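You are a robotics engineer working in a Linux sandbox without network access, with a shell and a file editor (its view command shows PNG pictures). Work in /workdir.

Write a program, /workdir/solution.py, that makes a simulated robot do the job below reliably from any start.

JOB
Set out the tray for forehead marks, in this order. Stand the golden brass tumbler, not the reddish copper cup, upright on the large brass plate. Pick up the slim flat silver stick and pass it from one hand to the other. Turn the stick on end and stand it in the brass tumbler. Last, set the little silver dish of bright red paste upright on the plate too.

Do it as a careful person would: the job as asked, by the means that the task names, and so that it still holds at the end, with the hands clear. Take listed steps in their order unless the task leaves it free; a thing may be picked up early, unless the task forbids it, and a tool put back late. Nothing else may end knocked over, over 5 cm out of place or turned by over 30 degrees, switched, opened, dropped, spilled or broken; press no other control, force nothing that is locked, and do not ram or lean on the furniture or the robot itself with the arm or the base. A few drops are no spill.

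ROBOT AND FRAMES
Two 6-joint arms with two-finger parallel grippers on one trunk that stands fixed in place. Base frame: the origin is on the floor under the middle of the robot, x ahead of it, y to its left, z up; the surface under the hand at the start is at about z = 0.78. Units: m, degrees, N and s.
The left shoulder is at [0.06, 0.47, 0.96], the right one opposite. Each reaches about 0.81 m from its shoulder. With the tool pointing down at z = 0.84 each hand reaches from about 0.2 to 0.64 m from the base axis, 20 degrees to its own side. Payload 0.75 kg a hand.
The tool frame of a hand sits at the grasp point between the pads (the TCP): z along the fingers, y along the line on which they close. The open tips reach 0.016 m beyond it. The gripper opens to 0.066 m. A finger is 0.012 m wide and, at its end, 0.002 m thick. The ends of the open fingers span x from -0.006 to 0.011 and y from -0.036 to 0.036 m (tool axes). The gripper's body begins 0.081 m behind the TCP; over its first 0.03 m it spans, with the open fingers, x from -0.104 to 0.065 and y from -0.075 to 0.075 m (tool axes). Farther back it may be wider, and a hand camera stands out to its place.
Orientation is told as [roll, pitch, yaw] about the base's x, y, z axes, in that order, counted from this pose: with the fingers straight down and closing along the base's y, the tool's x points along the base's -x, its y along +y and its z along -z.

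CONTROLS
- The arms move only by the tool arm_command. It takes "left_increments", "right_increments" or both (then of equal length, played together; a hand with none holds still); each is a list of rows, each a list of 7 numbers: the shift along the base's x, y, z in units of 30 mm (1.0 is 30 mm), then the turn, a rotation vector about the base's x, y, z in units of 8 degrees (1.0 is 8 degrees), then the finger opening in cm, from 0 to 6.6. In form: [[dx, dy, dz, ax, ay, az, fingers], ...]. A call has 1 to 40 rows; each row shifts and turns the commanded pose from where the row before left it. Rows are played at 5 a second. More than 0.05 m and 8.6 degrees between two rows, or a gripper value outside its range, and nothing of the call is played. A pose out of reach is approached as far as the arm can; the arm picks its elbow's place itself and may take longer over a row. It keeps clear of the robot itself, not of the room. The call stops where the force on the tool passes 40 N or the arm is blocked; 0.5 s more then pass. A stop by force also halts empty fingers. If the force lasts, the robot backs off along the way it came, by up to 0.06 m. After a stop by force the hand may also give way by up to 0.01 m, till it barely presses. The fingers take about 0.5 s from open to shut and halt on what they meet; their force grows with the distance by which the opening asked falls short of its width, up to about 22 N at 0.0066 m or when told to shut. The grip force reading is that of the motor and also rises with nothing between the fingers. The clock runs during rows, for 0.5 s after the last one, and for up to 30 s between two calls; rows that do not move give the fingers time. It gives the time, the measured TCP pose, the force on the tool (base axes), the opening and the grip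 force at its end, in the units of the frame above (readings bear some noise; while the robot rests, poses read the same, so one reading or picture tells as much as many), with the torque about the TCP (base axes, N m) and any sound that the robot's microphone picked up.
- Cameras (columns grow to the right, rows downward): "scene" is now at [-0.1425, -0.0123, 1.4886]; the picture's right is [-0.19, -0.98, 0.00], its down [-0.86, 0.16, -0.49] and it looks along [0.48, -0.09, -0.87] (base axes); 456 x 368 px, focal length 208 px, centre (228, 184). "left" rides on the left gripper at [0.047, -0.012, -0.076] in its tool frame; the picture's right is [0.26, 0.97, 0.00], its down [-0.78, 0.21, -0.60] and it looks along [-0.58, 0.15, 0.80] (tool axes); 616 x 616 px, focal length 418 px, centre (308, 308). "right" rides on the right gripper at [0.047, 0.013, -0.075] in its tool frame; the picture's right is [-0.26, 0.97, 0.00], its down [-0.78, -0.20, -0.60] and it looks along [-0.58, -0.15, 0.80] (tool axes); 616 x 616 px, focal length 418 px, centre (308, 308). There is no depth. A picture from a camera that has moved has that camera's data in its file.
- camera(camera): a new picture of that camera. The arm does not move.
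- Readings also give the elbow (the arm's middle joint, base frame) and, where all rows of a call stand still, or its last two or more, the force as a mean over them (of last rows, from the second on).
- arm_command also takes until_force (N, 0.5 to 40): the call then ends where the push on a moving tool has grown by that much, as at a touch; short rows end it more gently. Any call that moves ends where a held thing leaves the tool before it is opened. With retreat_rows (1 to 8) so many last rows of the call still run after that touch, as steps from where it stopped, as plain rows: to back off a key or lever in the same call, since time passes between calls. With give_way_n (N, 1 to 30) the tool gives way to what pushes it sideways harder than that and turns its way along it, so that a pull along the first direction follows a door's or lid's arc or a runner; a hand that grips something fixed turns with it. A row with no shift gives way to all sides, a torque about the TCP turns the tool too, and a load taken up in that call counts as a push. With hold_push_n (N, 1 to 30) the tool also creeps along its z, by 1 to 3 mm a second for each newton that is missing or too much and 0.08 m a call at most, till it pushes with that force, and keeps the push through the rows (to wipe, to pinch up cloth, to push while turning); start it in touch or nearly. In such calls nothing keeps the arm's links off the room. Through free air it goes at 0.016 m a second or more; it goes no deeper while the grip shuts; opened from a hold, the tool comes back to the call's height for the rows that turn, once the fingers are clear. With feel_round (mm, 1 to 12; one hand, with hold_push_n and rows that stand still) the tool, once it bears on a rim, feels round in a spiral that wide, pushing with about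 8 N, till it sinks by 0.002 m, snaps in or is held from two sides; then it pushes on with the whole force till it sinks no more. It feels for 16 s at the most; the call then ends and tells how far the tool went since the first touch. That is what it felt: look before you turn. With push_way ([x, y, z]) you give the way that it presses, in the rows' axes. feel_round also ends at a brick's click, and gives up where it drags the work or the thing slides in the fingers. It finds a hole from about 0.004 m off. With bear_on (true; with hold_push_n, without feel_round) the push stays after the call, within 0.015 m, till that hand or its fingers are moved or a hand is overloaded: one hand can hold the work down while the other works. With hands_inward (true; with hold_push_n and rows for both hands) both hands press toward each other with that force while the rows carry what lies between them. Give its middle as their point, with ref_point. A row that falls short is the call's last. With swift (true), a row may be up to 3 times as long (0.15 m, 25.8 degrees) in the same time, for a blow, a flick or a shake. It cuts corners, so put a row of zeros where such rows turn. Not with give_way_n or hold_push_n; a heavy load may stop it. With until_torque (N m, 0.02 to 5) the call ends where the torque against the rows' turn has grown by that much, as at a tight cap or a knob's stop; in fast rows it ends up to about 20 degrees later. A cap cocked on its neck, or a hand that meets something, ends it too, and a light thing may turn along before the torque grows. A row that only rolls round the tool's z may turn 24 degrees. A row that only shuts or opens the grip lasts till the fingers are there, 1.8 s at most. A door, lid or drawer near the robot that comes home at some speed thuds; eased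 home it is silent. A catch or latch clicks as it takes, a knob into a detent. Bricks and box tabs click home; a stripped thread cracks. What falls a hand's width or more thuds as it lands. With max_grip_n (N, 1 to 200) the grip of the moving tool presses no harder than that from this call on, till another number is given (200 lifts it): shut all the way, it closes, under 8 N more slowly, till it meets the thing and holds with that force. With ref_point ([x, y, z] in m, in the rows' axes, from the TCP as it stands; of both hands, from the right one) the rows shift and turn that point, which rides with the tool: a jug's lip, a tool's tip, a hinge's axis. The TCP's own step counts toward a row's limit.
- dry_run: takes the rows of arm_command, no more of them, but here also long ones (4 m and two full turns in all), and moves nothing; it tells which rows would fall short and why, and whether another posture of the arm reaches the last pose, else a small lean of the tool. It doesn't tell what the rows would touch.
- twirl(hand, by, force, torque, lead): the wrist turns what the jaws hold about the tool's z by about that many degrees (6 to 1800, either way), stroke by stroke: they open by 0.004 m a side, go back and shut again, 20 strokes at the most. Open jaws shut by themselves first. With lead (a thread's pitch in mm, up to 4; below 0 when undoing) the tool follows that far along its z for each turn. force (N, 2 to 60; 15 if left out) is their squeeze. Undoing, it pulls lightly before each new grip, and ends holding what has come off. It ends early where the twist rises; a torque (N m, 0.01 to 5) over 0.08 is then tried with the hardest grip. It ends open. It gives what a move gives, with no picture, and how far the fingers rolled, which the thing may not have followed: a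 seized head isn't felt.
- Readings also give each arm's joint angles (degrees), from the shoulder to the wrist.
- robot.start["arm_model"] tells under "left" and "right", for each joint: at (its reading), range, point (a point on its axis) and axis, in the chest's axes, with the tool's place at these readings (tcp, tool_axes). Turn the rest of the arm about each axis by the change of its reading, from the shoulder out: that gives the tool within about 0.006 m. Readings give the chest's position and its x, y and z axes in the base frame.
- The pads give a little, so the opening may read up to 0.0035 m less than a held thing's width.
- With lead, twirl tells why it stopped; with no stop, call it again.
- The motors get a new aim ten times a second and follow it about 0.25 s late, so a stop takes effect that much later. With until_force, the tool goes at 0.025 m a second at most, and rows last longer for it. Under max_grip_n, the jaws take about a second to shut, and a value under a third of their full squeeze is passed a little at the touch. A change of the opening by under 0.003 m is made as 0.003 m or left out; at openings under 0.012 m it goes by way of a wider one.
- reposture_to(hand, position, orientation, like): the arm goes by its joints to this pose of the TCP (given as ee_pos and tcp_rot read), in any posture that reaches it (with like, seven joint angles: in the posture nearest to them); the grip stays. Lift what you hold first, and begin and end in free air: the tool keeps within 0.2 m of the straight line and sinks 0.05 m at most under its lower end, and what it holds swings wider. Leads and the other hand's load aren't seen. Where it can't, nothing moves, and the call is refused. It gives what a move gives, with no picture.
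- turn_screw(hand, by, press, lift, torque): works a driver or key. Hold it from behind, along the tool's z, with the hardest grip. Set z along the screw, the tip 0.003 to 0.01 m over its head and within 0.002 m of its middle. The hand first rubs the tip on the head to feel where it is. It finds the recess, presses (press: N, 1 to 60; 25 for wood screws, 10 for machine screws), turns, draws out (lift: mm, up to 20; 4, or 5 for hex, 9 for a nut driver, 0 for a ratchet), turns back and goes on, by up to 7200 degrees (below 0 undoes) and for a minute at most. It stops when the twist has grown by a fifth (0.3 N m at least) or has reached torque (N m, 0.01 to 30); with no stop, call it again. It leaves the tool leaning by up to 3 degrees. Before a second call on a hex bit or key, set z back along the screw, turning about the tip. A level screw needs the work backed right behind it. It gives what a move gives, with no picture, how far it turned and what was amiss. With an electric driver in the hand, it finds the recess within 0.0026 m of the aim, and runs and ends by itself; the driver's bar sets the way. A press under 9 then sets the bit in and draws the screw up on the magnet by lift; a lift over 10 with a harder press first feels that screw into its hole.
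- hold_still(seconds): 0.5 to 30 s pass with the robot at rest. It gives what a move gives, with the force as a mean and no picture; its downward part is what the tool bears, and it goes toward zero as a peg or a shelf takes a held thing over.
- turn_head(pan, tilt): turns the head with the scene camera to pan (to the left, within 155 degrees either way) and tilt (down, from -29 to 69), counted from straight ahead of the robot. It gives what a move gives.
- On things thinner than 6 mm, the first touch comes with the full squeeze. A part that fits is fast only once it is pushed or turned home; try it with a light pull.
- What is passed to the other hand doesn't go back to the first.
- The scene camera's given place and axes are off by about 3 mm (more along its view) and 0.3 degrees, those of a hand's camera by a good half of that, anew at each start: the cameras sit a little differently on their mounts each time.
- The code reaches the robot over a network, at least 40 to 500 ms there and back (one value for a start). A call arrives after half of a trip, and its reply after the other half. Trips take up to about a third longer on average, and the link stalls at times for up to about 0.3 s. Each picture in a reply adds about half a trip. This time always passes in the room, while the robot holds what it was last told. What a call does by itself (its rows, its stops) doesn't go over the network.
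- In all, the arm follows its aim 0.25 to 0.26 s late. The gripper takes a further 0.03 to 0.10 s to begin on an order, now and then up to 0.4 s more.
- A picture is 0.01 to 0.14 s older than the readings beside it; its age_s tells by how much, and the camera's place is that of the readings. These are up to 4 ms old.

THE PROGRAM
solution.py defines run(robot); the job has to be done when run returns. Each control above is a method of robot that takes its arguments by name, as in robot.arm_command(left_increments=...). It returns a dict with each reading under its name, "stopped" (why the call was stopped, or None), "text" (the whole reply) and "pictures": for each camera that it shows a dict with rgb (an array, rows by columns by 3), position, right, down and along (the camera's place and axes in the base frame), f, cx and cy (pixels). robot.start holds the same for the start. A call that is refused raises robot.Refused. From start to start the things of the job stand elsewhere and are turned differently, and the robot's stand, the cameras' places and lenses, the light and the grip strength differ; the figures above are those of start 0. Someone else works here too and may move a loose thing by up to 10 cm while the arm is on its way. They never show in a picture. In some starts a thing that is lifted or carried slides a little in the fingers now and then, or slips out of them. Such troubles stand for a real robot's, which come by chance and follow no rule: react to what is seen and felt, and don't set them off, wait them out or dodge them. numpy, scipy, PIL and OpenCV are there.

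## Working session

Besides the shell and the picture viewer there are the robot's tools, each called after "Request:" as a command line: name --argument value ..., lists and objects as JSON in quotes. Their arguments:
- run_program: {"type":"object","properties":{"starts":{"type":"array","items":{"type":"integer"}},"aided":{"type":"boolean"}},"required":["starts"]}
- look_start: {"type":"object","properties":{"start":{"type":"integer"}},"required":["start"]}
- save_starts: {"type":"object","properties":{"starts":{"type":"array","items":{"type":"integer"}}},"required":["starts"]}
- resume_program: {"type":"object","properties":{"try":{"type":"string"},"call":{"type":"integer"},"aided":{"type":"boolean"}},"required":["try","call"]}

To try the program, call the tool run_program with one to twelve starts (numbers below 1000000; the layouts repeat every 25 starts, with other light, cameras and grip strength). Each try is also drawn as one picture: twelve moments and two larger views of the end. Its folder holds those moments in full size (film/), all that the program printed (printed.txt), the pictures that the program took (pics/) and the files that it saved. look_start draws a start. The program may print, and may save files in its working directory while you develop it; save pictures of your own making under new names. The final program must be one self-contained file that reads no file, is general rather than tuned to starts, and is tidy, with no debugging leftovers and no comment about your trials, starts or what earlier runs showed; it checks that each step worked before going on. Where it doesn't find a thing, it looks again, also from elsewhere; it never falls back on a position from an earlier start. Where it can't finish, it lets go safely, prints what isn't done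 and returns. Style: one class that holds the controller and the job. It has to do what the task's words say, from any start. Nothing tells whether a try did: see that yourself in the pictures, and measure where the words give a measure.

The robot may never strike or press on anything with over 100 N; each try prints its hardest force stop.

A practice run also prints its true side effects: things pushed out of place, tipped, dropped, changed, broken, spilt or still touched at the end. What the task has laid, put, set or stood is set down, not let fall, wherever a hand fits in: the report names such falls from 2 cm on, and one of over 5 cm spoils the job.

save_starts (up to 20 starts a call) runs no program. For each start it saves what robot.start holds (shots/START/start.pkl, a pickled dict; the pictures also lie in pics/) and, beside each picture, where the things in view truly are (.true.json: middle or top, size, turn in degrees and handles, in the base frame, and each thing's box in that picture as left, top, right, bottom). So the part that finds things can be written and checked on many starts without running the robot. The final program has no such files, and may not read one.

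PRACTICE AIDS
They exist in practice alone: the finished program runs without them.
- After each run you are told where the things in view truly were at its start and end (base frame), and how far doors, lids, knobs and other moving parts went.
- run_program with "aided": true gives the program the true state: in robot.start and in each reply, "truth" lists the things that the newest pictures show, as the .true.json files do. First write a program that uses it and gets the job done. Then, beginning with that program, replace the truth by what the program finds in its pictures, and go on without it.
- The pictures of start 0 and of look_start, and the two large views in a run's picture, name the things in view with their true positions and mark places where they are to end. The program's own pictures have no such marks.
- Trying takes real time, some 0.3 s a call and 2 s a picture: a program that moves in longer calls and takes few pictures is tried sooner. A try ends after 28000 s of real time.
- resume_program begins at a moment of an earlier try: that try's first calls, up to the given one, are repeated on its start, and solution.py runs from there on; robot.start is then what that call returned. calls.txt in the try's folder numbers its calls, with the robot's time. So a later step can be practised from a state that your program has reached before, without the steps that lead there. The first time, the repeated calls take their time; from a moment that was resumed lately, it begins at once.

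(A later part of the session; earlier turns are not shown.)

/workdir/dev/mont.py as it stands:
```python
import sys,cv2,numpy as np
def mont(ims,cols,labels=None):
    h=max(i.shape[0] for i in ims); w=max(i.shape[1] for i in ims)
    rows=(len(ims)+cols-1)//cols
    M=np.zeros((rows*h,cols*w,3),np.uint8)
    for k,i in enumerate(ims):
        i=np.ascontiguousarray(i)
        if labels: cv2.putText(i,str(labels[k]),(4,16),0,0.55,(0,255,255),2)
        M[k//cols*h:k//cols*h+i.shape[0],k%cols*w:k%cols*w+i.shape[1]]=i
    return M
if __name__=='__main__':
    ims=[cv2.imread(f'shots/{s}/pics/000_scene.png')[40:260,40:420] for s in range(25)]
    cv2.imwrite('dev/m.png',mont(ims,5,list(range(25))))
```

View /workdir/dev/m.png

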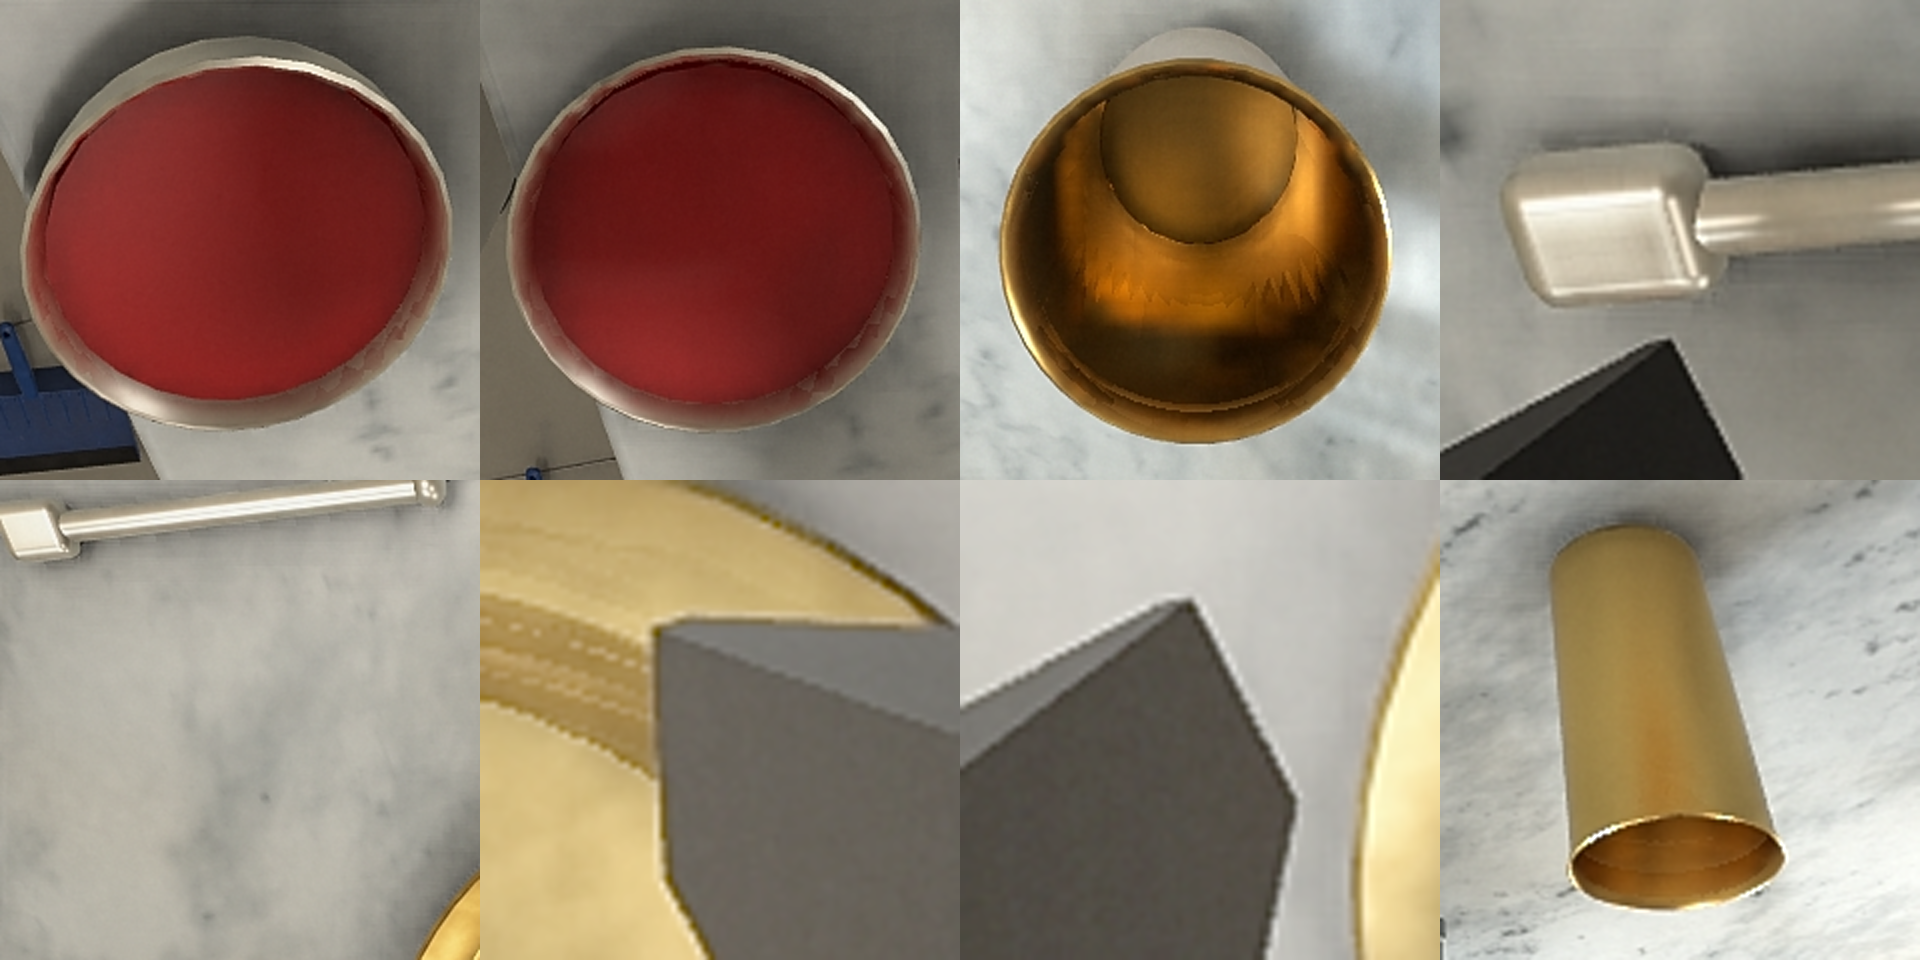

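```bash
cd /workdir; cat > dev/common.py <<'E'
import numpy as np, pickle, json, cv2, sys, glob
from scipy.spatial.transform import Rotation as Rot
sys.path.insert(0,'/workdir/dev'); sys.path.insert(0,'/workdir')
from mont import mont
np.set_printoptions(precision=4,suppress=True,linewidth=170)
R0=np.diag([-1.,1,-1])
def rpy(r,p,y): return Rot.from_euler('xyz',[r,p,y],degrees=True).as_matrix()@R0
def start(s): return pickle.load(open(f'/workdir/shots/{s}/start.pkl','rb'))
def truth(s):
    T={}
    for c in ('scene','left','right'):
        for t in json.load(open(f'/workdir/shots/{s}/pics/000_{c}.true.json'))['things']:
            T.setdefault(t['name'],t)
    return T
def bgr(p): return np.ascontiguousarray(p['rgb'][...,::-1])
E
cat > dev/a1.py <<'E'
from common import *
for h in ('left','right'):
    A=[];B=[]
    for s in range(40):
        st=start(s); p=st['pictures'][h]; R=rpy(*st[h+'_tcp_rot']); t=np.array(st[h+'_ee_pos'])
        A.append(np.r_[R.T@(p['position']-t),R.T@p['right'],R.T@p['down'],R.T@p['along'],p['f'],p['cx'],p['cy']])
        B.append(p['rgb'].mean(2))
    A=np.array(A); print(h,A.mean(0),'\n',A.std(0))
    B=np.array(B); m=(B<55).mean(0)
    cv2.imwrite(f'dev/fm_{h}.png',(m*255).astype(np.uint8))
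print([start(s)['pictures']['scene']['f'] for s in range(40)])
print([start(s)['pictures']['scene']['rgb'].shape for s in range(5)])
cv2.imwrite('dev/m.png',mont([cv2.imread(f'dev/fm_{h}.png') for h in('left','right')],2))
E
python3 dev/a1.py
```

```text
left [  0.0472  -0.0126  -0.0755   0.256    0.9667   0.0002  -0.7757   0.2056  -0.5967  -0.5768   0.1526   0.8025 417.8    308.     308.    ] 
 [0.0003 0.0003 0.0001 0.001  0.0003 0.0011 0.0007 0.001  0.0007 0.0008 0.001  0.0005 0.     0.     0.    ]
right [  0.0472   0.0123  -0.0754  -0.2562   0.9666   0.0002  -0.7757  -0.2054  -0.5967  -0.5768  -0.153    0.8025 417.8    308.     308.    ] 
 [0.0004 0.0005 0.0001 0.001  0.0003 0.001  0.0006 0.0011 0.0009 0.0009 0.0009 0.0006 0.     0.     0.    ]
[208.5, 170.8, 197.4, 222.5, 179.0, 184.3, 217.3, 204.0, 216.9, 171.3, 189.6, 189.4, 174.4, 215.3, 178.4, 220.5, 235.2, 206.2, 207.5, 203.8, 178.2, 198.6, 175.0, 207.8, 184.2, 177.0, 209.7, 233.7, 175.2, 194.7, 184.1, 182.1, 188.6, 175.9, 202.5, 215.3, 224.3, 194.6, 175.0, 191.9]
[(368, 456, 3), (368, 456, 3), (368, 456, 3), (368, 456, 3), (368, 456, 3)]
```

View /workdir/dev/m.png

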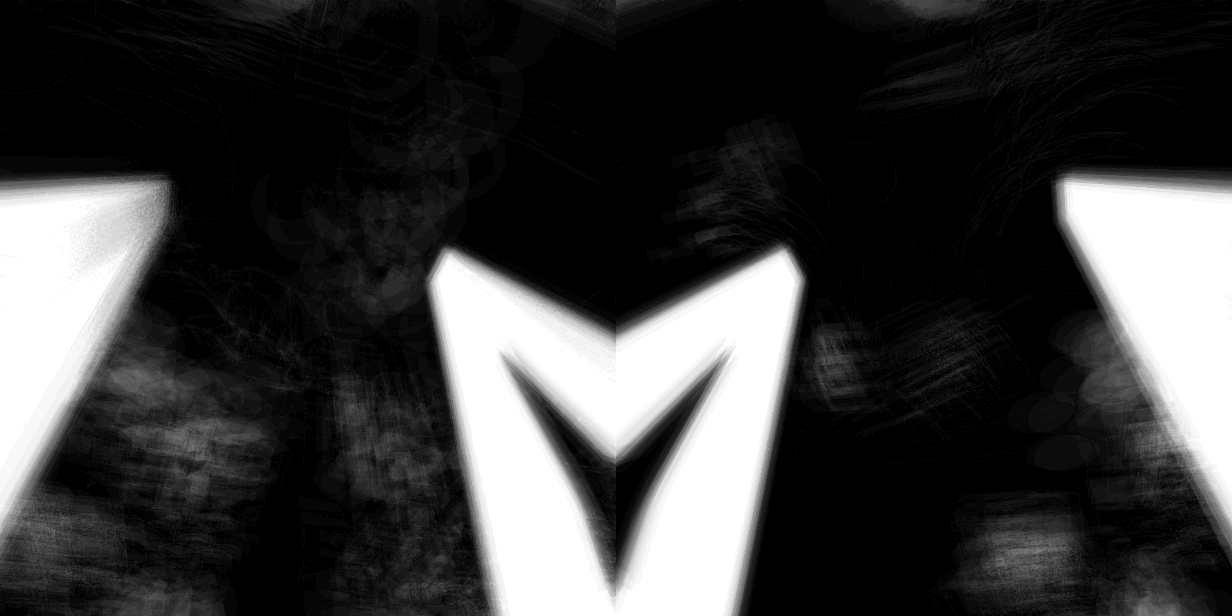

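```bash
cd /workdir
cat > solution.py <<'E'
import numpy as np, pickle, time
from scipy.spatial.transform import Rotation as Rot
R0=np.diag([-1.,1,-1])
def rpy(r,p,y): return Rot.from_euler('xyz',[r,p,y],degrees=True).as_matrix()@R0
class C:
    def __init__(s,robot):
        s.r=robot; s.last=robot.start; s.log=[]
        s.cmd={h:s.pose(h) for h in ('left','right')}; s.grip={'left':6.6,'right':6.6}
    def pose(s,h): return np.array(s.last[h+'_ee_pos']),rpy(*s.last[h+'_tcp_rot'])
    def move(s,h,p,R,g=None,step=0.03,rest=0,tag='',**k):
        p0,Ra=s.cmd[h]; d=np.array(p)-p0; w=Rot.from_matrix(R@Ra.T).as_rotvec(degrees=True)
        n=int(max(1,np.ceil(np.linalg.norm(d)/step),np.ceil(np.linalg.norm(w)/8)))
        if g is not None: s.grip[h]=g
        rows=[list(d/n/0.03)+list(w/n/8)+[s.grip[h]]]*n+[[0]*6+[s.grip[h]]]*rest
        s.last=s.r.arm_command(**{h+'_increments':rows},**k); s.cmd[h]=(np.array(p,float),R)
        s.log.append(('move',h,tag,s.cmd[h],{k:v for k,v in s.last.items() if k!='truth'}))
    def snap(s,c):
        r=s.r.camera(camera=c); s.log.append(('pic',c,'',None,r)); return r
def run(robot):
    c=C(robot); rng=np.random.default_rng(0)
    for h,P in (('right',np.array([0.35,-0.2,0.92])),('left',np.array([0.33,0.25,0.98]))):
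        R=rpy(0,0,0)
        c.move(h,P,R,tag='go')
        for i in range(4): c.move(h,P,R,rest=9,tag='wait')
        for i in range(25):
            c.move(h,P+rng.normal(size=3)*0.015,Rot.from_rotvec(rng.normal(size=3)*0.06).as_matrix()@R,rest=2,tag='rand')
    h='right'; P=np.array([0.30,-0.17,0.83])
    c.move(h,P,R,2,tag='go')
    for i in range(22):
        c.move(h,P-[0,0,0.003*(i+1)],R,rest=2,tag='down')
        if i%4==0: c.snap(h)
    for i in range(8):
        c.move(h,P-[0,0,0.066-0.005*(i+1)],R,rest=2,tag='up')
    pickle.dump((robot.start['arm_model'],c.log),open('log.pkl','wb'))
E
```

```text
(no output)
```

Request:
run_program --starts '[0,1]'

```text
start 0: the program ran to its end; ended at 150 s after 97 calls; force stops 1, the hardest at 44 N; side effects: none; picture: runs/004_start0/film.png
truly, at the start (base frame, m): brass tumbler middle [0.329, 0.238, 0.826], turned -179.0 degrees; brass offering plate middle [0.319, 0.026, 0.792], turned 175.0 degrees; silver tilak stick middle [0.406, -0.168, 0.784], turned 171.0 degrees; kumkum paste dish middle [0.433, -0.273, 0.786], turned -27.0 degrees; steel water jug middle [0.55, 0.12, 0.843], turned -90.0 degrees; soap paste dish middle [0.51, 0.222, 0.787], turned -90.0 degrees; copper cup middle [0.54, 0.0, 0.818], turned -90.0 degrees; white tube rack middle [0.517, 0.425, 0.9], turned -88.0 degrees; sponge middle [0.55, -0.18, 0.796]; shallow white basket middle [0.517, 0.425, 0.953], turned -88.0 degrees
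truly, at the end (base frame, m): brass tumbler middle [0.329, 0.238, 0.826], turned -179.0 degrees; brass offering plate middle [0.319, 0.026, 0.792], turned 175.0 degrees; silver tilak stick middle [0.406, -0.168, 0.784], turned 171.0 degrees; kumkum paste dish middle [0.433, -0.273, 0.786], turned -27.0 degrees; sponge middle [0.55, -0.18, 0.796]; white tube rack middle [0.517, 0.425, 0.9], turned -88.0 degrees; shallow white basket middle [0.517, 0.425, 0.953], turned -88.0 degrees; soap paste dish middle [0.51, 0.222, 0.787], turned -90.0 degrees; copper cup middle [0.54, 0.0, 0.818], turned -90.0 degrees; steel water jug middle [0.55, 0.12, 0.843], turned -90.0 degrees; steel water pot middle [0.636, 0.368, 0.813], turned -90.0 degrees
truly, parts that move: casket lid turns from 0 (shut) to 105 (open) degrees: -0 at the start, -0 to -0 on the way, -0 at the end

start 1: the program ran to its end; ended at 146 s after 97 calls; force stops 1, the hardest at 47 N; side effects: none; picture: runs/004_start1/film.png
truly, at the start (base frame, m): brass tumbler middle [0.305, 0.34, 0.826], turned 152.0 degrees; brass offering plate middle [0.4, 0.05, 0.792], turned -90.0 degrees; silver tilak stick middle [0.391, -0.229, 0.784], turned -172.0 degrees; kumkum paste dish middle [0.497, -0.153, 0.786], turned -72.0 degrees; white tube rack middle [0.568, 0.475, 0.9], turned -88.0 degrees; shallow white basket middle [0.568, 0.475, 0.953], turned -88.0 degrees; steel water jug middle [0.6, 0.17, 0.843], turned -90.0 degrees; soap paste dish middle [0.56, 0.272, 0.787], turned -90.0 degrees; copper cup middle [0.59, 0.05, 0.818], turned -90.0 degrees; sponge middle [0.6, -0.13, 0.796]; alcove light switch rocker middle [0.74, 0.231, 1.263], turned to 7.0 degrees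 (shut -7.0, open 7.0)
truly, at the end (base frame, m): brass tumbler middle [0.305, 0.34, 0.826], turned 152.0 degrees; brass offering plate middle [0.4, 0.05, 0.792], turned -90.0 degrees; silver tilak stick middle [0.391, -0.229, 0.784], turned -172.0 degrees; kumkum paste dish middle [0.497, -0.153, 0.786], turned -72.0 degrees; sponge middle [0.6, -0.13, 0.796]; soap paste dish middle [0.56, 0.272, 0.787], turned -90.0 degrees; steel water jug middle [0.6, 0.17, 0.843], turned -90.0 degrees; white tube rack middle [0.568, 0.475, 0.9], turned -88.0 degrees; shallow white basket middle [0.568, 0.475, 0.953], turned -88.0 degrees; copper cup middle [0.59, 0.05, 0.818], turned -90.0 degrees; top right drawer unit drawer middle [0.493, 0.098, 0.659], slid to 0.0 (shut 0.0, open 0.47); steel water pot middle [0.686, 0.418, 0.813], turned -90.0 degrees; second right drawer unit drawer middle [0.493, 0.098, 0.527], slid to 0.0 (shut 0.0, open 0.47)
truly, parts that move: alcove light switch rocker turns from -7 (shut) to 7 (open) degrees: 7 at the start, 7 to 7 on the way, 7 at the end; top right drawer unit drawer slides from 0 (shut) to 470 (open) mm: 0 at the start, 0 to 0 on the way, 0 at the end; second right drawer unit drawer slides from 0 (shut) to 470 (open) mm: 0 at the start, 0 to 0 on the way, 0 at the end
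```

```bash
cd /workdir; cat > dev/kin.py <<'E'
from common import *
class Kin:
    def __init__(s,m,chest=(0,0,0.96)):
        k=[0,1,3,4,5,6]
        s.at=np.radians(m['at'])[k]; s.pt=np.array(m['point'])[k]+chest; s.ax=np.array(m['axis'])[k]; s.ax/=np.linalg.norm(s.ax,axis=1)[:,None]
        s.tcp=np.array(m['tcp'])+chest; s.R=Rot.from_matrix(np.array(m['tool_axes']).T).as_matrix(); s.rng=np.radians(m['range'])[k]
    def fk(s,q):
        R=np.eye(3);t=np.zeros(3);A=[];P=[]
        for a,p,d in zip(s.ax,s.pt,q-s.at):
            A.append(R@a);P.append(R@p+t); Q=Rot.from_rotvec(a*d).as_matrix()
            t=t+R@(p-Q@p); R=R@Q
        x=R@s.tcp+t; A=np.array(A)
        return x,R@s.R,np.vstack([np.cross(A,x-np.array(P)).T,A.T])
    def ik(s,p,R,q):
        q=q.copy()
        for i in range(30):
            x,Q,J=s.fk(q); e=np.r_[p-x,Rot.from_matrix(R@Q.T).as_rotvec()]
            if np.abs(e).max()<1e-6: break
            d=np.linalg.solve(J.T@J+1e-6*np.eye(6),J.T@e); q+=d*min(1,0.3/np.abs(d).max())
        return q
E
cat > dev/a2.py <<'E'
from kin import *
np.set_printoptions(precision=2)
for run in sys.argv[1:]:
  model,log=pickle.load(open(run+'/log.pkl','rb'))
  K={h:Kin(model[h]) for h in model}; prev=None
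  for kind,h,tag,cmd,r in log:
    if kind!='move':continue
    q=np.radians(r[h+'_joint angles'])[[0,1,3,4,5,6]]; p=np.array(r[h+'_ee_pos']);R=rpy(*r[h+'_tcp_rot'])
    qm=K[h].ik(p,R,q); qc=K[h].ik(*cmd,q)
    if tag in('down','up'):
        print(tag,'%.1f %.1f'%(cmd[0][2]*1e3,p[2]*1e3),((p-cmd[0])*1e3)[:2],r[h+'_force'],np.degrees(qc-qm),r['stopped'])
    elif h=='right' or tag!='rand':
        print(h[0],tag,'dq',np.degrees(qm-prev) if prev is not None else '','lag',np.degrees(qc-qm),'mm',(p-cmd[0])*1e3, np.degrees(q-qm) if tag=='go' else '')
    prev=qm
E
python3 dev/a2.py runs/004_start0
```

```text
r go dq  lag [-0.07  1.62 -0.61 -0.33 -0.31  0.06] mm [-3.6 -1.2  8.2] [-0.01 -0.   -0.04 -0.07  0.    0.08]
r wait dq [-0.05  0.11  0.15 -0.01 -0.12  0.05] lag [-0.02  1.51 -0.76 -0.33 -0.19  0.01] mm [-3.7 -1.8  6.7] 
r wait dq [ 0.01  0.    0.18  0.   -0.18  0.01] lag [-0.03  1.5  -0.94 -0.33 -0.01  0.  ] mm [-4.  -2.   5.8] 
r wait dq [-0.01  0.09 -0.02 -0.01  0.07 -0.01] lag [-0.02  1.42 -0.92 -0.32 -0.08  0.01] mm [-4.1 -2.2  5.3] 
r wait dq [-0.03  0.02  0.06  0.   -0.08 -0.03] lag [ 0.01  1.4  -0.98 -0.32 -0.    0.04] mm [-4.  -2.4  4.9] 
r rand dq [-0.    0.05  0.16 -0.83 -0.46 -0.77] lag [ 0.11 -0.31 -0.75 -0.56  0.12  0.09] mm [-3.59 -1.92 -5.81] 
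r rand dq [ 1.58  5.92 -6.09 -4.09  2.12  4.02] lag [ 0.22  1.27 -1.43 -0.35  0.48  0.32] mm [-3.46 -4.01  2.36] 
r rand dq [ 3.35 -6.62 13.28  1.19 -6.16  4.19] lag [ 0.06 -0.59 -0.52 -0.07 -0.    0.32] mm [-2.42 -2.92 -6.11] 
r rand dq [-4.84  0.68 -6.15  5.84 -1.13 -9.83] lag [-0.    1.28 -1.48 -0.23  0.17  0.29] mm [-5.47 -4.14  1.73] 
r rand dq [ 0.1   3.21 -3.28 -5.72  5.63  3.18] lag [ 0.33  1.49 -1.4  -0.41  0.22  0.5 ] mm [-3.65 -4.81  3.85] 
r rand dq [-0.04 -3.48  5.18  5.53 -1.83 -2.59] lag [ 0.09 -0.84 -0.02 -0.16 -0.45 -0.07] mm [-1.66 -1.66 -5.71] 
r rand dq [-0.01 -3.82  2.48 -0.51 -4.79 -3.59] lag [ 0.1  -0.75 -0.12 -0.47 -0.23 -0.15] mm [-1.89 -0.76 -5.76] 
r rand dq [ -2.19  10.64 -15.45   0.94  14.52  -4.28] lag [ 0.31  1.37 -1.55 -0.38  0.62  0.51] mm [-3.19 -4.12  2.63] 
r rand dq [ 2.56  0.68 -1.5  -5.38 -0.55  8.71] lag [ 0.41  1.32 -1.36 -0.48  0.05  0.61] mm [-3.52 -5.33  3.24] 
r rand dq [  2.53  -9.96  16.16   1.29 -12.42   6.9 ] lag [ 0.29 -0.71 -0.25 -0.14 -0.16  0.37] mm [-0.57 -2.83 -6.05] 
r rand dq [-4.07  0.05 -5.26  1.19 10.86 -5.81] lag [ 0.05  0.54 -0.93 -0.29  0.11 -0.04] mm [-3.65 -2.45 -0.89] 
r rand dq [  2.95  11.07 -13.3   -4.58   5.12   0.55] lag [ 0.36  1.14 -1.06 -0.63  0.25  0.71] mm [-2.55 -3.31  3.2 ] 
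r rand dq [-1.84 -6.29  7.83  0.02 -3.85 -2.37] lag [-0.04 -0.91 -0.21 -0.35 -0.35  0.08] mm [-2.86 -0.73 -7.43] 
r rand dq [ 3.85  2.2  -0.43  2.39 -3.61  9.9 ] lag [ 0.19  1.08 -1.06 -0.17 -0.22  0.59] mm [-3.34 -4.84  2.67] 
r rand dq [ -1.61  -7.04  10.86   4.44  -8.6  -12.68] lag [-0.15 -0.64 -0.46 -0.27 -0.01  0.04] mm [-3.43 -0.86 -6.62] 
r rand dq [ 0.78  6.85 -8.49 -2.83  7.45  4.35] lag [ 0.35  1.5  -1.84 -0.5   0.71  0.5 ] mm [-3.99 -5.32  1.89] 
r rand dq [-3.12  0.08  3.05 -1.28 -0.85 -2.52] lag [ 0.13  0.77 -0.92 -0.61  0.35  0.44] mm [-3.22 -1.52  1.02] 
r rand dq [ 0.61 -4.62  1.55 -2.42  0.59  2.51] lag [ 0.48 -0.63 -0.68 -0.76  0.76  0.99] mm [-0.74 -1.58 -7.7 ] 
r rand dq [ 3.19 -0.45  4.79  4.49 -5.61  3.21] lag [ 0.36 -0.67 -0.36  0.07  0.01  0.34] mm [ 0.05 -3.7  -6.08] 
r rand dq [ -8.25   0.04  -8.08   4.3    8.01 -13.01] lag [ 0.39  1.24 -1.2  -0.37  0.29  0.54] mm [-2.81 -4.12  2.79] 
r rand dq [ 6.18  5.8  -4.03 -7.95  0.4  15.44] lag [ 0.29  1.27 -1.55 -0.29  0.82  0.47] mm [-2.61 -4.06  1.67] 
r rand dq [ 3.19 -4.27 10.22 -1.62 -7.5   0.78] lag [ 0.34 -0.68 -0.57 -0.35  0.4   0.51] mm [-0.96 -2.78 -7.27] 
r rand dq [ -6.28   3.4   -8.72  11.69   5.23 -13.98] lag [ 0.1   1.18 -1.23 -0.21  0.54  0.19] mm [-2.88 -2.74  2.61] 
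r rand dq [ 5.66 -4.49  7.14 -4.02 -2.66  9.79] lag [ 0.37 -0.72 -0.39 -0.31 -0.11  0.38] mm [-0.92 -3.23 -6.59] 
r rand dq [-4.26  1.86  1.44 -4.43 -6.92 -4.8 ] lag [ 0.03  1.21 -0.1  -0.44 -0.35  0.27] mm [-1.09  0.48  7.82] 
l go dq [ -3.97 -12.04  -0.31   2.37  15.67  -1.23] lag [ 0.2  -0.34  0.03 -0.36 -0.44  0.2 ] mm [-1.   0.8 -1.9] [ 0.04  0.02 -0.05  0.01 -0.06 -0.01]
l wait dq [-0.15 -0.05  0.18  0.06 -0.05 -0.37] lag [ 0.35 -0.29 -0.15 -0.42 -0.39  0.56] mm [-1.1  1.8 -2.5] 
l wait dq [-0.02 -0.06  0.08  0.   -0.01  0.08] lag [ 0.37 -0.23 -0.23 -0.42 -0.37  0.48] mm [-1.3  2.1 -2.5] 
l wait dq [ 0.   -0.13  0.11 -0.    0.01  0.  ] lag [ 0.37 -0.1  -0.34 -0.42 -0.39  0.48] mm [-1.8  2.5 -2.3] 
l wait dq [-0.01 -0.12  0.12  0.02 -0.14 -0.02] lag [ 0.38  0.02 -0.46 -0.44 -0.24  0.5 ] mm [-1.9  2.6 -2.2] 
r go dq [  9.68  21.33  -0.58   3.53 -20.31   5.73] lag [ 0.34  1.7  -0.67 -0.09 -0.32  0.5 ] mm [ 0.4 -2.8  8.7] [ 0.02  0.03 -0.03 -0.03 -0.02  0.06]
down 827.0 834.5 [ 0.  -2.2] [3.1, 2.4, 7.1] [ 0.28  1.5  -0.64 -0.19 -0.21  0.4 ] None
down 824.0 831.5 [ 0.2 -2. ] [2.7, 2.8, 5.9] [ 0.25  1.5  -0.63 -0.09 -0.15  0.41] None
down 821.0 828.7 [ 0.  -2.1] [3.0, 3.5, 6.1] [ 0.23  1.56 -0.69 -0.09 -0.15  0.39] None
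down 818.0 825.6 [-0.3 -2.4] [2.3, 3.7, 6.3] [ 0.27  1.58 -0.76 -0.19 -0.17  0.5 ] None
down 815.0 823.1 [-0.4 -2.4] [0.8, 1.6, 6.4] [ 0.22  1.62 -0.7  -0.11 -0.34  0.4 ] None
down 812.0 820.7 [-0.3 -1.8] [2.7, 2.1, 6.8] [ 0.21  1.67 -0.63 -0.2  -0.38  0.44] None
down 809.0 817.4 [-0.5 -2.4] [3.6, 2.9, 6.3] [ 0.24  1.72 -0.8  -0.2  -0.26  0.48] None
down 806.0 814.1 [-0.5 -2.3] [1.7, 2.3, 6.6] [ 0.2   1.64 -0.75 -0.11 -0.31  0.38] None
down 803.0 810.4 [-0.5 -2.1] [2.4, 2.5, 6.8] [ 0.21  1.56 -0.81 -0.2  -0.1   0.46] None
down 800.0 807.8 [-0.5 -2.2] [2.9, 2.9, 5.9] [ 0.22  1.63 -0.83 -0.2  -0.14  0.37] None
down 797.0 805.5 [-0.7 -2.6] [2.4, 2.4, 6.4] [ 0.24  1.79 -0.93 -0.2  -0.2   0.38] None
down 794.0 802.4 [-0.9 -2.5] [2.1, 3.1, 6.7] [ 0.2   1.79 -0.96 -0.21 -0.17  0.35] None
down 791.0 799.3 [-1.2 -2.9] [0.0, 0.4, 5.6] [ 0.17  1.81 -1.04 -0.12 -0.19  0.26] None
down 788.0 797.3 [-1.2 -2.6] [-1.2, -2.5, 11.6] [ 0.18  1.96 -1.04 -0.21 -0.26  0.33] None
down 785.0 797.2 [-1.1 -2.3] [-3.4, -5.5, 17.7] [ 0.16  2.32 -0.92 -0.21 -0.75  0.31] None
down 782.0 797.0 [-0.9 -1.9] [-2.9, -4.2, 26.6] [ 0.14  2.73 -0.89 -0.19 -1.04  0.28] None
down 779.0 797.0 [-0.8 -1.6] [-4.4, -5.3, 30.8] [ 0.16  3.15 -0.85 -0.28 -1.43  0.36] None
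down 776.0 797.1 [-1.  -2.1] [-0.4, -1.7, 2.1] [ 0.19  3.6  -0.82 -0.3  -2.04  0.4 ] stopped in row 3 (right hand): the force on the tool passed its limit at 44 N (the readings are from after the stop); the commanded pose is now the measured one
down 773.0 797.1 [-0.9 -2.1] [-1.5, -1.7, 11.2] [ 0.16  4.05 -0.83 -0.18 -2.42  0.29] None
down 770.0 797.1 [-0.9 -1.8] [-4.3, -4.1, 16.8] [ 0.16  4.49 -0.82 -0.28 -2.8   0.36] None
down 767.0 797.1 [-0.8 -1.5] [-4.0, -2.5, 24.4] [ 0.18  4.93 -0.8  -0.37 -3.18  0.45] None
down 764.0 797.2 [-0.7 -1.1] [-3.6, -6.1, 30.6] [ 0.18  5.43 -0.88 -0.44 -3.39  0.5 ] None
up 769.0 797.2 [-0.7 -1.3] [-1.1, -3.6, 19.7] [ 0.16  4.68 -0.87 -0.35 -2.72  0.42] None
up 774.0 797.3 [-0.7 -2. ] [-3.7, -4.9, 7.0] [ 0.2   4.01 -0.97 -0.26 -2.02  0.39] None
up 779.0 797.4 [-1.2 -2.5] [-0.2, -1.1, -3.2] [ 0.19  3.33 -1.07 -0.28 -1.39  0.4 ] None
up 784.0 797.5 [-2.7 -4.7] [-0.1, 0.2, -7.1] [ 0.23  2.63 -1.12 -0.29 -1.42  0.44] None
up 789.0 798.1 [-4.  -6.3] [-0.8, -1.6, -10.2] [ 0.2   1.95 -1.08 -0.2  -1.49  0.34] None
up 794.0 803.7 [-3.9 -5.9] [-1.3, -2.8, -10.1] [ 0.17  1.97 -0.95 -0.19 -1.65  0.31] None
up 799.0 808.9 [-3.9 -6.1] [-0.4, -0.8, -10.1] [ 0.22  2.05 -1.01 -0.28 -1.59  0.42] None
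up 804.0 814.2 [-4.1 -5.9] [-2.1, -1.5, -11.0] [ 0.18  2.07 -0.96 -0.27 -1.66  0.37] None
```

```bash
cd /workdir; python3 dev/a2.py runs/004_start1 | cut -c1-150 | awk 'NR<16 || (NR>42 && NR<56)'
```

```text
r go dq  lag [ 0.16 -0.22 -0.32 -0.34 -0.54  0.5 ] mm [-2.8 -2.6 -3. ] [ 0.01 -0.06  0.06 -0.06 -0.01  0.11]
r wait dq [-0.04 -0.14  0.3  -0.07 -0.24  0.09] lag [ 0.2  -0.08 -0.62 -0.26 -0.3   0.41] mm [-3.  -3.5 -3.5] 
r wait dq [-0.05 -0.07  0.06  0.08 -0.05 -0.08] lag [ 0.25 -0.02 -0.67 -0.34 -0.24  0.49] mm [-3.  -3.6 -3.3] 
r wait dq [-0.02 -0.05  0.   -0.    0.04 -0.02] lag [ 0.27  0.03 -0.68 -0.34 -0.29  0.51] mm [-3.  -3.8 -3. ] 
r wait dq [-0.01 -0.08  0.09  0.01 -0.15 -0.02] lag [ 0.28  0.11 -0.77 -0.35 -0.13  0.53] mm [-2.9 -3.8 -2.9] 
r rand dq [-0.03 -1.16  0.03 -0.56 -0.03 -0.71] lag [ 0.41 -0.39 -0.41 -0.86 -0.44  0.51] mm [-2.89 -2.82 -4.71] 
r rand dq [ 1.64  5.33 -5.67 -4.08  1.4   3.87] lag [ 0.46  1.78 -1.5  -0.66  0.64  0.89] mm [-2.56 -4.21  5.66] 
r rand dq [ 3.07 -6.67 12.97  1.29 -5.31  4.2 ] lag [ 0.59 -0.02 -0.28 -0.48 -0.69  0.89] mm [-1.12 -4.72 -1.41] 
r rand dq [-4.57  1.03 -6.53  5.75 -1.1  -9.43] lag [ 0.26  1.5  -0.86 -0.55 -0.55  0.46] mm [-4.07 -3.94  6.23] 
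r rand dq [ 0.24  3.27 -2.91 -6.02  4.89  3.21] lag [ 0.45  1.65 -1.15 -0.43  0.24  0.64] mm [-1.95 -4.31  6.15] 
r rand dq [-0.04 -4.01  5.96  5.53 -2.07 -2.67] lag [ 0.21 -0.15 -0.55 -0.19 -0.19  0.16] mm [-2.36 -3.26 -3.61] 
r rand dq [-0.13 -3.78  2.27 -0.34 -4.52 -4.11] lag [ 0.34 -0.09 -0.44 -0.67 -0.25  0.59] mm [-2.29 -2.46 -2.96] 
r rand dq [ -2.11  11.24 -16.12   1.1   14.91  -3.67] lag [ 0.47  1.43 -1.2  -0.75  0.21  0.65] mm [-2.89 -3.72  4.83] 
r rand dq [ 2.57  0.61 -1.48 -5.43 -0.78  8.79] lag [ 0.56  1.45 -1.03 -0.8  -0.14  0.67] mm [-2.72 -4.63  5.74] 
r rand dq [  2.48 -10.31  16.73   1.4  -12.47   6.26] lag [ 0.49 -0.23 -0.48 -0.57 -0.3   1.07] mm [-1.67 -3.93 -4.05] 
down 809.0 818.4 [-1.5 -2.5] [1.9, 2.7, 6.4] [ 0.03  2.21 -1.4   0.08  0.39  0.08] None
down 806.0 815.5 [-1.4 -2.6] [0.3, 1.0, 7.2] [ 0.05  2.23 -1.42  0.08  0.39  0.1 ] None
down 803.0 812.4 [-1.4 -2.5] [1.5, 2.1, 6.1] [ 0.04  2.21 -1.42  0.08  0.41  0.09] None
down 800.0 809.4 [-1.2 -2.5] [0.6, 0.1, 6.3] [ 0.03  2.16 -1.34  0.17  0.31  0.01] None
down 797.0 806.3 [-1.4 -2.6] [1.8, 1.2, 6.8] [ 0.05  2.21 -1.48  0.08  0.47  0.1 ] None
down 794.0 803.3 [-1.4 -2.9] [1.0, 0.8, 6.4] [ 0.04  2.21 -1.49  0.18  0.4   0.02] None
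down 791.0 800.5 [-1.5 -2.5] [1.1, 2.7, 6.5] [ 0.03  2.24 -1.51  0.09  0.46  0.07] None
down 788.0 797.2 [-1.5 -2.5] [1.5, 2.0, 5.8] [ 0.03  2.2  -1.53  0.09  0.53  0.07] None
down 785.0 796.2 [-1.4 -2.3] [2.6, 0.8, 13.4] [ 0.01  2.52 -1.57  0.11  0.39  0.04] None
down 782.0 796.2 [-1.3 -2.1] [-0.2, -1.0, 19.4] [ 0.01  2.92 -1.47  0.11 -0.1   0.03] None
down 779.0 796.2 [-1.2 -1.9] [-2.7, -3.7, 26.9] [-0.01  3.38 -1.5   0.14 -0.39 -0.  ] None
down 776.0 796.2 [-1.2 -1.9] [-3.9, -5.4, 32.7] [ 0.02  3.84 -1.53  0.04 -0.75  0.1 ] None
down 773.0 796.3 [-1.4 -2.3] [-2.0, -0.4, 2.3] [ 0.    4.31 -1.54  0.14 -1.29  0.01] stopped in row 3 (right hand): the force on the tool passed its l
```

```bash
cd /workdir; cat > dev/a3.py <<'E'
# true hand-camera pose from the truth boxes of round things
from common import *
from scipy.optimize import least_squares
a=np.linspace(0,2*np.pi,90)
def ring(c,r,z): return np.c_[c[0]+r*np.cos(a),c[1]+r*np.sin(a),np.full(len(a),z)]
M={'brass tumbler':[(.0285,.872),(.022,.78)],'brass offering plate':[(.115,.802)],'kumkum paste dish':[(.029,.793),(.027,.78)],'copper cup':[(.034,.855),(.033,.78)],'soap paste dish':[(.051,.795),(.047,.78)]}
for s in range(25):
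    st=start(s); out=''
    for h in('left','right'):
        p=st['pictures'][h]; A=np.array([p['right'],p['down'],p['along']]); tcp=np.array(st[h+'_ee_pos'])
        th=[t for t in json.load(open(f'shots/{s}/pics/000_{h}.true.json'))['things'] if t['name'] in M]
        def res(x):
            Q=Rot.from_rotvec(x[3:]).as_matrix(); r=[]
            for t in th:
                P=np.vstack([ring(t['centre'],*m) for m in M[t['name']]])
                c=(P-(tcp+x[:3]+Q@(p['position']-tcp)))@Q@A.T; u=c[:,:2]/c[:,2:]*p['f']+308
                b=np.r_[u.min(0),u.max(0)]; B=np.array(t['box'])
                r+=list((b-B)[(B>1)&(B<614)])
            return np.r_[r,x[:3]/0.02]
        f=least_squares(res,np.zeros(6),loss='soft_l1')
        out+=f" {h} n{len(th)} dp {np.round(f.x[:3]*1e3,1)} dR {np.round(np.degrees(f.x[3:]),1)} rms {np.median(np.abs(f.fun)):.1f} |"
    print(s,out)
E
python3 dev/a3.py
```

```text
Traceback (most recent call last):
  File "/workdir/dev/a3.py", line 20, in <module>
    f=least_squares(res,np.zeros(6),loss='soft_l1')
  File "/workdir/dev/a3.py", line 17, in res
    b=np.r_[u.min(0),u.max(0)]; B=np.array(t['box'])
                                           ~^^^^^^^
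KeyError: 'box'
```

```bash
cd /workdir; sed -i "s/if t\['name'\] in M\]/if t['name'] in M and 'box' in t]/" dev/a3.py; python3 dev/a3.py
```

```text
0  left n3 dp [ 0.4  4.3 -4.9] dR [1.2 0.5 8.7] rms 0.2 | right n3 dp [11.9  4.4  7. ] dR [-0.7  1.5 -0.2] rms 0.4 |
1  left n3 dp [-18.2  57.6 -28.1] dR [-15.8  -3.9   2.8] rms 1.4 | right n3 dp [ 6.4 -4.9  4.1] dR [-0.2  1.6  3.4] rms 0.3 |
2  left n4 dp [-2.7 -4.4 -1.7] dR [-1.9  0.2  1.5] rms 0.7 | right n3 dp [-2.8  6.7  6.3] dR [ 1.2 -0.  -0.6] rms 0.4 |
3  left n4 dp [-2.7 -2.2 -4.8] dR [-0.4 -1.3 -2.8] rms 0.5 | right n3 dp [ 5.4 10.4 25.4] dR [ 1.5 -0.   0.4] rms 0.5 |
4  left n4 dp [ 2.6  6.6 -3.2] dR [2.5 1.8 1. ] rms 0.3 | right n3 dp [ 7.8 -5.   5.8] dR [-1.4  0.4  2.7] rms 0.3 |
5  left n3 dp [ 1.2  5.3 -6. ] dR [ 0.4  0.7 -1. ] rms 0.2 | right n3 dp [-3.5  6.3  3.1] dR [ 3.7  1.2 -0. ] rms 0.3 |
6  left n3 dp [-9.4 -2.8  0.3] dR [-1.3  0.3  1.5] rms 0.4 | right n3 dp [-9.4  7.9  7. ] dR [-1.  -2.9 -2. ] rms 0.5 |
7  left n4 dp [-2.6 -7.3  1.4] dR [-0.7 -2.2 -1.5] rms 0.8 | right n3 dp [-3.6  2.1 -0.3] dR [2.3 2.5 0.8] rms 0.3 |
8  left n3 dp [-4.2 -0.4 -1.3] dR [-1.9 -0.6 -3.6] rms 0.2 | right n2 dp [-15.8 -11.6  -2.1] dR [ 1.9 -2.3 -0.9] rms 0.1 |
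9  left n4 dp [-2.4 -9.2  7.3] dR [-2.2  1.1 -0. ] rms 0.5 | right n3 dp [3.6 1.8 2.3] dR [ 0.3 -0.2 -1.5] rms 0.2 |
10  left n4 dp [-2.9 -0.5  8.3] dR [-0.8  1.1  3.4] rms 0.4 | right n3 dp [  9.4 -13.6  33.5] dR [0.9 2.3 5.4] rms 1.3 |
11  left n4 dp [  0.9  -2.5 -11.9] dR [ 1.3 -5.4  0.3] rms 0.7 | right n3 dp [-10.9 -28.9  37.8] dR [9.  3.4 4.6] rms 0.9 |
12  left n4 dp [ 3.4 -2.9  2. ] dR [ 1.6 -2.  -2.8] rms 0.8 | right n3 dp [1.  7.7 4.9] dR [4.1 1.9 4.6] rms 0.4 |
13  left n4 dp [ 2.9 -2.  -7.5] dR [ 0.6 -3.1  1.4] rms 0.9 | right n3 dp [19.6 -8.8 29.3] dR [1.6 6.3 4.7] rms 0.6 |
14  left n4 dp [ 3.1  3.  -5.3] dR [ 3.6 -0.9  1.4] rms 0.7 | right n3 dp [-13.    1.2  17.8] dR [-2.3 -6.8  6.5] rms 0.9 |
15  left n4 dp [-2.4  0.8 -1.8] dR [1.4 1.  0.9] rms 0.7 | right n3 dp [16.7 -4.2  1.9] dR [-2.2 -0.9  2.7] rms 0.2 |
16  left n3 dp [ 9.1  2.9 -1.4] dR [ 1.7 -0.6  2.5] rms 0.5 | right n2 dp [-29.6 -15.  -15.6] dR [ 7.3 -2.5 -1.9] rms 0.4 |
17  left n4 dp [  5.  -15.7  11.3] dR [-2.5  0.8  1.9] rms 0.5 | right n3 dp [11.3 -4.9  0.6] dR [-3.8 -1.5  2.4] rms 0.2 |
18  left n4 dp [-1.7  6.8  5.8] dR [-1.5  4.6 -1.4] rms 0.9 | right n3 dp [ 6.6 -0.9 10.9] dR [0.7 2.4 1.3] rms 0.5 |
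19  left n4 dp [-1.2 -1.3 -4. ] dR [ 2.8 -2.5 -2.4] rms 0.8 | right n3 dp [-4.6  5.1 16.7] dR [-0.7  0.6 -1. ] rms 0.6 |
20  left n4 dp [ 1.3  2.1 -6.6] dR [-0.1  0.1  1.7] rms 0.4 | right n3 dp [-12.   13.8   3.1] dR [-0.7 -3.   4.3] rms 0.4 |
21  left n2 dp [-29.7  32.4 -44.5] dR [-12.5 -10.9   4.2] rms 0.3 | right n3 dp [5.4 3.5 6.7] dR [-0.8 -0.6  0.4] rms 0.4 |
22  left n4 dp [-8.2 -7.1  2.5] dR [-3.8 -0.4  3.5] rms 0.7 | right n3 dp [-11.8   9.2   1.2] dR [-0.7  0.6 -0.3] rms 0.5 |
23  left n4 dp [ 1.7  4.  -3. ] dR [ 0.8  1.3 -0.3] rms 0.4 | right n3 dp [ 3.3 -1.2  7.6] dR [2.6 4.2 0.3] rms 0.3 |
24  left n3 dp [ 0.1  0.9 -6.5] dR [ 0.6 -1.6  3.4] rms 0.4 | right n3 dp [ 4.5 -0.3  8. ] dR [ 0.2  1.7 -0.6] rms 0.4 |
```

```bash
cd /workdir
cat > dev/a4.py <<'E'
from common import *
from scipy.ndimage import map_coordinates
A=np.array([[-.2561,.9667,0],[-.7757,-.2055,-.5967],[-.5768,-.1529,.8025]]); C=np.array([.0472,.0125,-.0755])
L={'+top':((456,178),(560,181)),'+tip':((448,184),(448,212)),'+far':((454,226),(510,326)),'-top':((160,251),(70,295)),'-tip':((172,252),(184,275)),'-far':((184,290),(165,385))}
res={k:[] for k in L}
for s in range(40):
    st=start(s)
    for h in('left','right'):
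        g=np.log(st['pictures'][h]['rgb'].mean(2)+20)
        if h=='left': g=g[:,::-1]
        g=cv2.GaussianBlur(g,(0,0),0.8)
        for k,(a,b) in L.items():
            a=np.array(a,float);b=np.array(b,float); d=(b-a)/np.linalg.norm(b-a); n=np.array([d[1],-d[0]])
            if k in('+tip','+far','-top'): n=-n
            t=np.linspace(0,1,20); o=np.arange(-14,14.1,.25)
            P=a+t[:,None,None]*(b-a)+o[None,:,None]*n
            v=np.gradient(map_coordinates(g,[P[...,1],P[...,0]],order=3),axis=1)
            e=o[v.argmax(1)]; m=np.abs(e-np.median(e))<2.5
            c=np.polyfit(t[m],e[m],1); res[k].append(np.r_[a+c[1]*n,b+(c[0]+c[1])*n]+.5)
M={k:np.median(v,0) for k,v in res.items()}
Mm={k:np.mean(v,0) for k,v in res.items()}
for k in L: print(k,M[k],Mm[k],np.std(res[k],0))
def inter(a,b):
    l=lambda m:np.cross([*m[:2],1],[*m[2:],1]); p=np.cross(l(Mm[a]),l(Mm[b])); return p[:2]/p[2]
def bp(u,y):
    d=np.r_[(u-308)/417.8,1]@A; return (C+d*(y-C[1])/d[1])*1e3
for sg,y in(('+',.033),('-',-.033)):
    for yy in (y,y*1.03):
        print(sg,yy,'tip/top',bp(inter(sg+'top',sg+'tip'),yy),'tip/far',bp(inter(sg+'far',sg+'tip'),yy),'far end',bp(Mm[sg+'far'][2:],yy))
# triangulate with mirror symmetry
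def ray(u): return np.r_[(u-308)/417.8,1]@A
for nm in('top','far'):
    d1=ray(inter('+'+nm,'+tip')); d2=ray(inter('-'+nm,'-tip'))*[1,-1,1]; C2=C*[1,-1,1]
    t=np.linalg.lstsq(np.c_[d1,-d2],C2-C,rcond=None)[0]; print(nm,(C+t[0]*d1)*1e3,(C2+t[1]*d2)*1e3)
    n1=np.cross(ray(Mm['+'+nm][:2]),ray(Mm['+'+nm][2:])); n2=np.cross(ray(Mm['-'+nm][:2]),ray(Mm['-'+nm][2:]))*[1,-1,1]
    d=np.cross(n1,n2); print(' dir',d/d[2])
E
python3 dev/a4.py
```

```text
Traceback (most recent call last):
  File "/workdir/dev/a4.py", line 19, in <module>
    c=np.polyfit(t[m],e[m],1); res[k].append(np.r_[a+c[1]*n,b+(c[0]+c[1])*n]+.5)
TypeError: expected non-empty vector for x
```

```bash
cd /workdir; sed -i 's/m=np.abs(e-np.median(e))<2.5/m=np.abs(e-np.sort(e)[10])<2.5/' dev/a4.py; python3 dev/a4.py 2>&1 | grep -v -i warn
```

```text
+top [456.525  177.6343 560.4397 183.5919] [456.5377 177.1921 560.4485 183.2854] [0.2041 7.0739 0.2026 7.0248]
+tip [443.5125 184.5    444.7964 212.5   ] [443.5314 184.5    444.9954 212.5   ] [5.6032 0.     5.7892 0.    ]
+far [453.1367 227.2634 507.5771 328.1368] [452.9608 227.3619 507.4839 328.189 ] [5.0751 2.8421 5.9354 3.3238]
-top [160.358  251.2096  71.6851 297.924 ] [160.1802 250.8459  71.6014 297.7529] [2.2724 4.648  2.7293 5.5827]
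-tip [173.5861 251.9334 185.9185 274.7599] [173.4031 252.0288 185.3653 275.0486] [3.9853 2.0793 3.8901 2.0296]
-far [185.2039 290.6408 166.3773 385.6755] [185.0682 290.6136 166.0001 385.6   ] [4.087  0.8174 4.6787 0.9357]
+ 0.033 tip/top [ 9.2674 33.     14.9663] tip/far [ 0.2007 33.     15.7005] far end [ -3.3452  33.     -22.4086]
+ 0.03399 tip/top [ 7.4356 33.99   19.3352] tip/far [-2.0691 33.99   20.1048] far end [ -5.7862  33.99   -19.8447]
- -0.033 tip/top [  8.395  -33.      16.4162] tip/far [ -1.7134 -33.      16.442 ] far end [ -8.3003 -33.     -14.9351]
- -0.03399 tip/top [  7.5507 -33.99    18.4161] tip/far [ -2.7777 -33.99    18.4425] far end [ -9.5079 -33.99   -13.6173]
top [ 8.0765 33.6436 17.8067] [ 7.8481 33.6412 17.7115]
 dir [-0.2116 -0.4057  1.    ]
far [-0.9366 33.496  17.9073] [-2.1652 33.4202 17.2912]
 dir [ 0.3551 -0.0968  1.    ]
```

```bash
cd /workdir; cat > dev/a5.py <<'E'
from common import *
def proj(p,P):
    c=(np.array(P)-p['position'])@np.array([p['right'],p['down'],p['along']]).T
    return c[...,:2]/c[...,2:]*p['f']+[p['cx'],p['cy']]
ims=[]
for s in range(40):
    p=start(s)['pictures']['scene']; T=truth(s); row=[]
    for n in('brass tumbler','copper cup','kumkum paste dish'):
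        c=T[n]['centre'] if n in T else np.array(T['steel water jug']['centre'])-[.01,.12,.025]
        u=proj(p,c).astype(int); row.append(cv2.resize(bgr(p)[u[1]-18:u[1]+18,u[0]-14:u[0]+14],None,fx=3,fy=3,interpolation=cv2.INTER_NEAREST))
    ims.append(np.hstack(row))
cv2.imwrite('dev/m.png',mont(ims[:35],7))
E
python3 dev/a5.py
```

```text
(no output)
```

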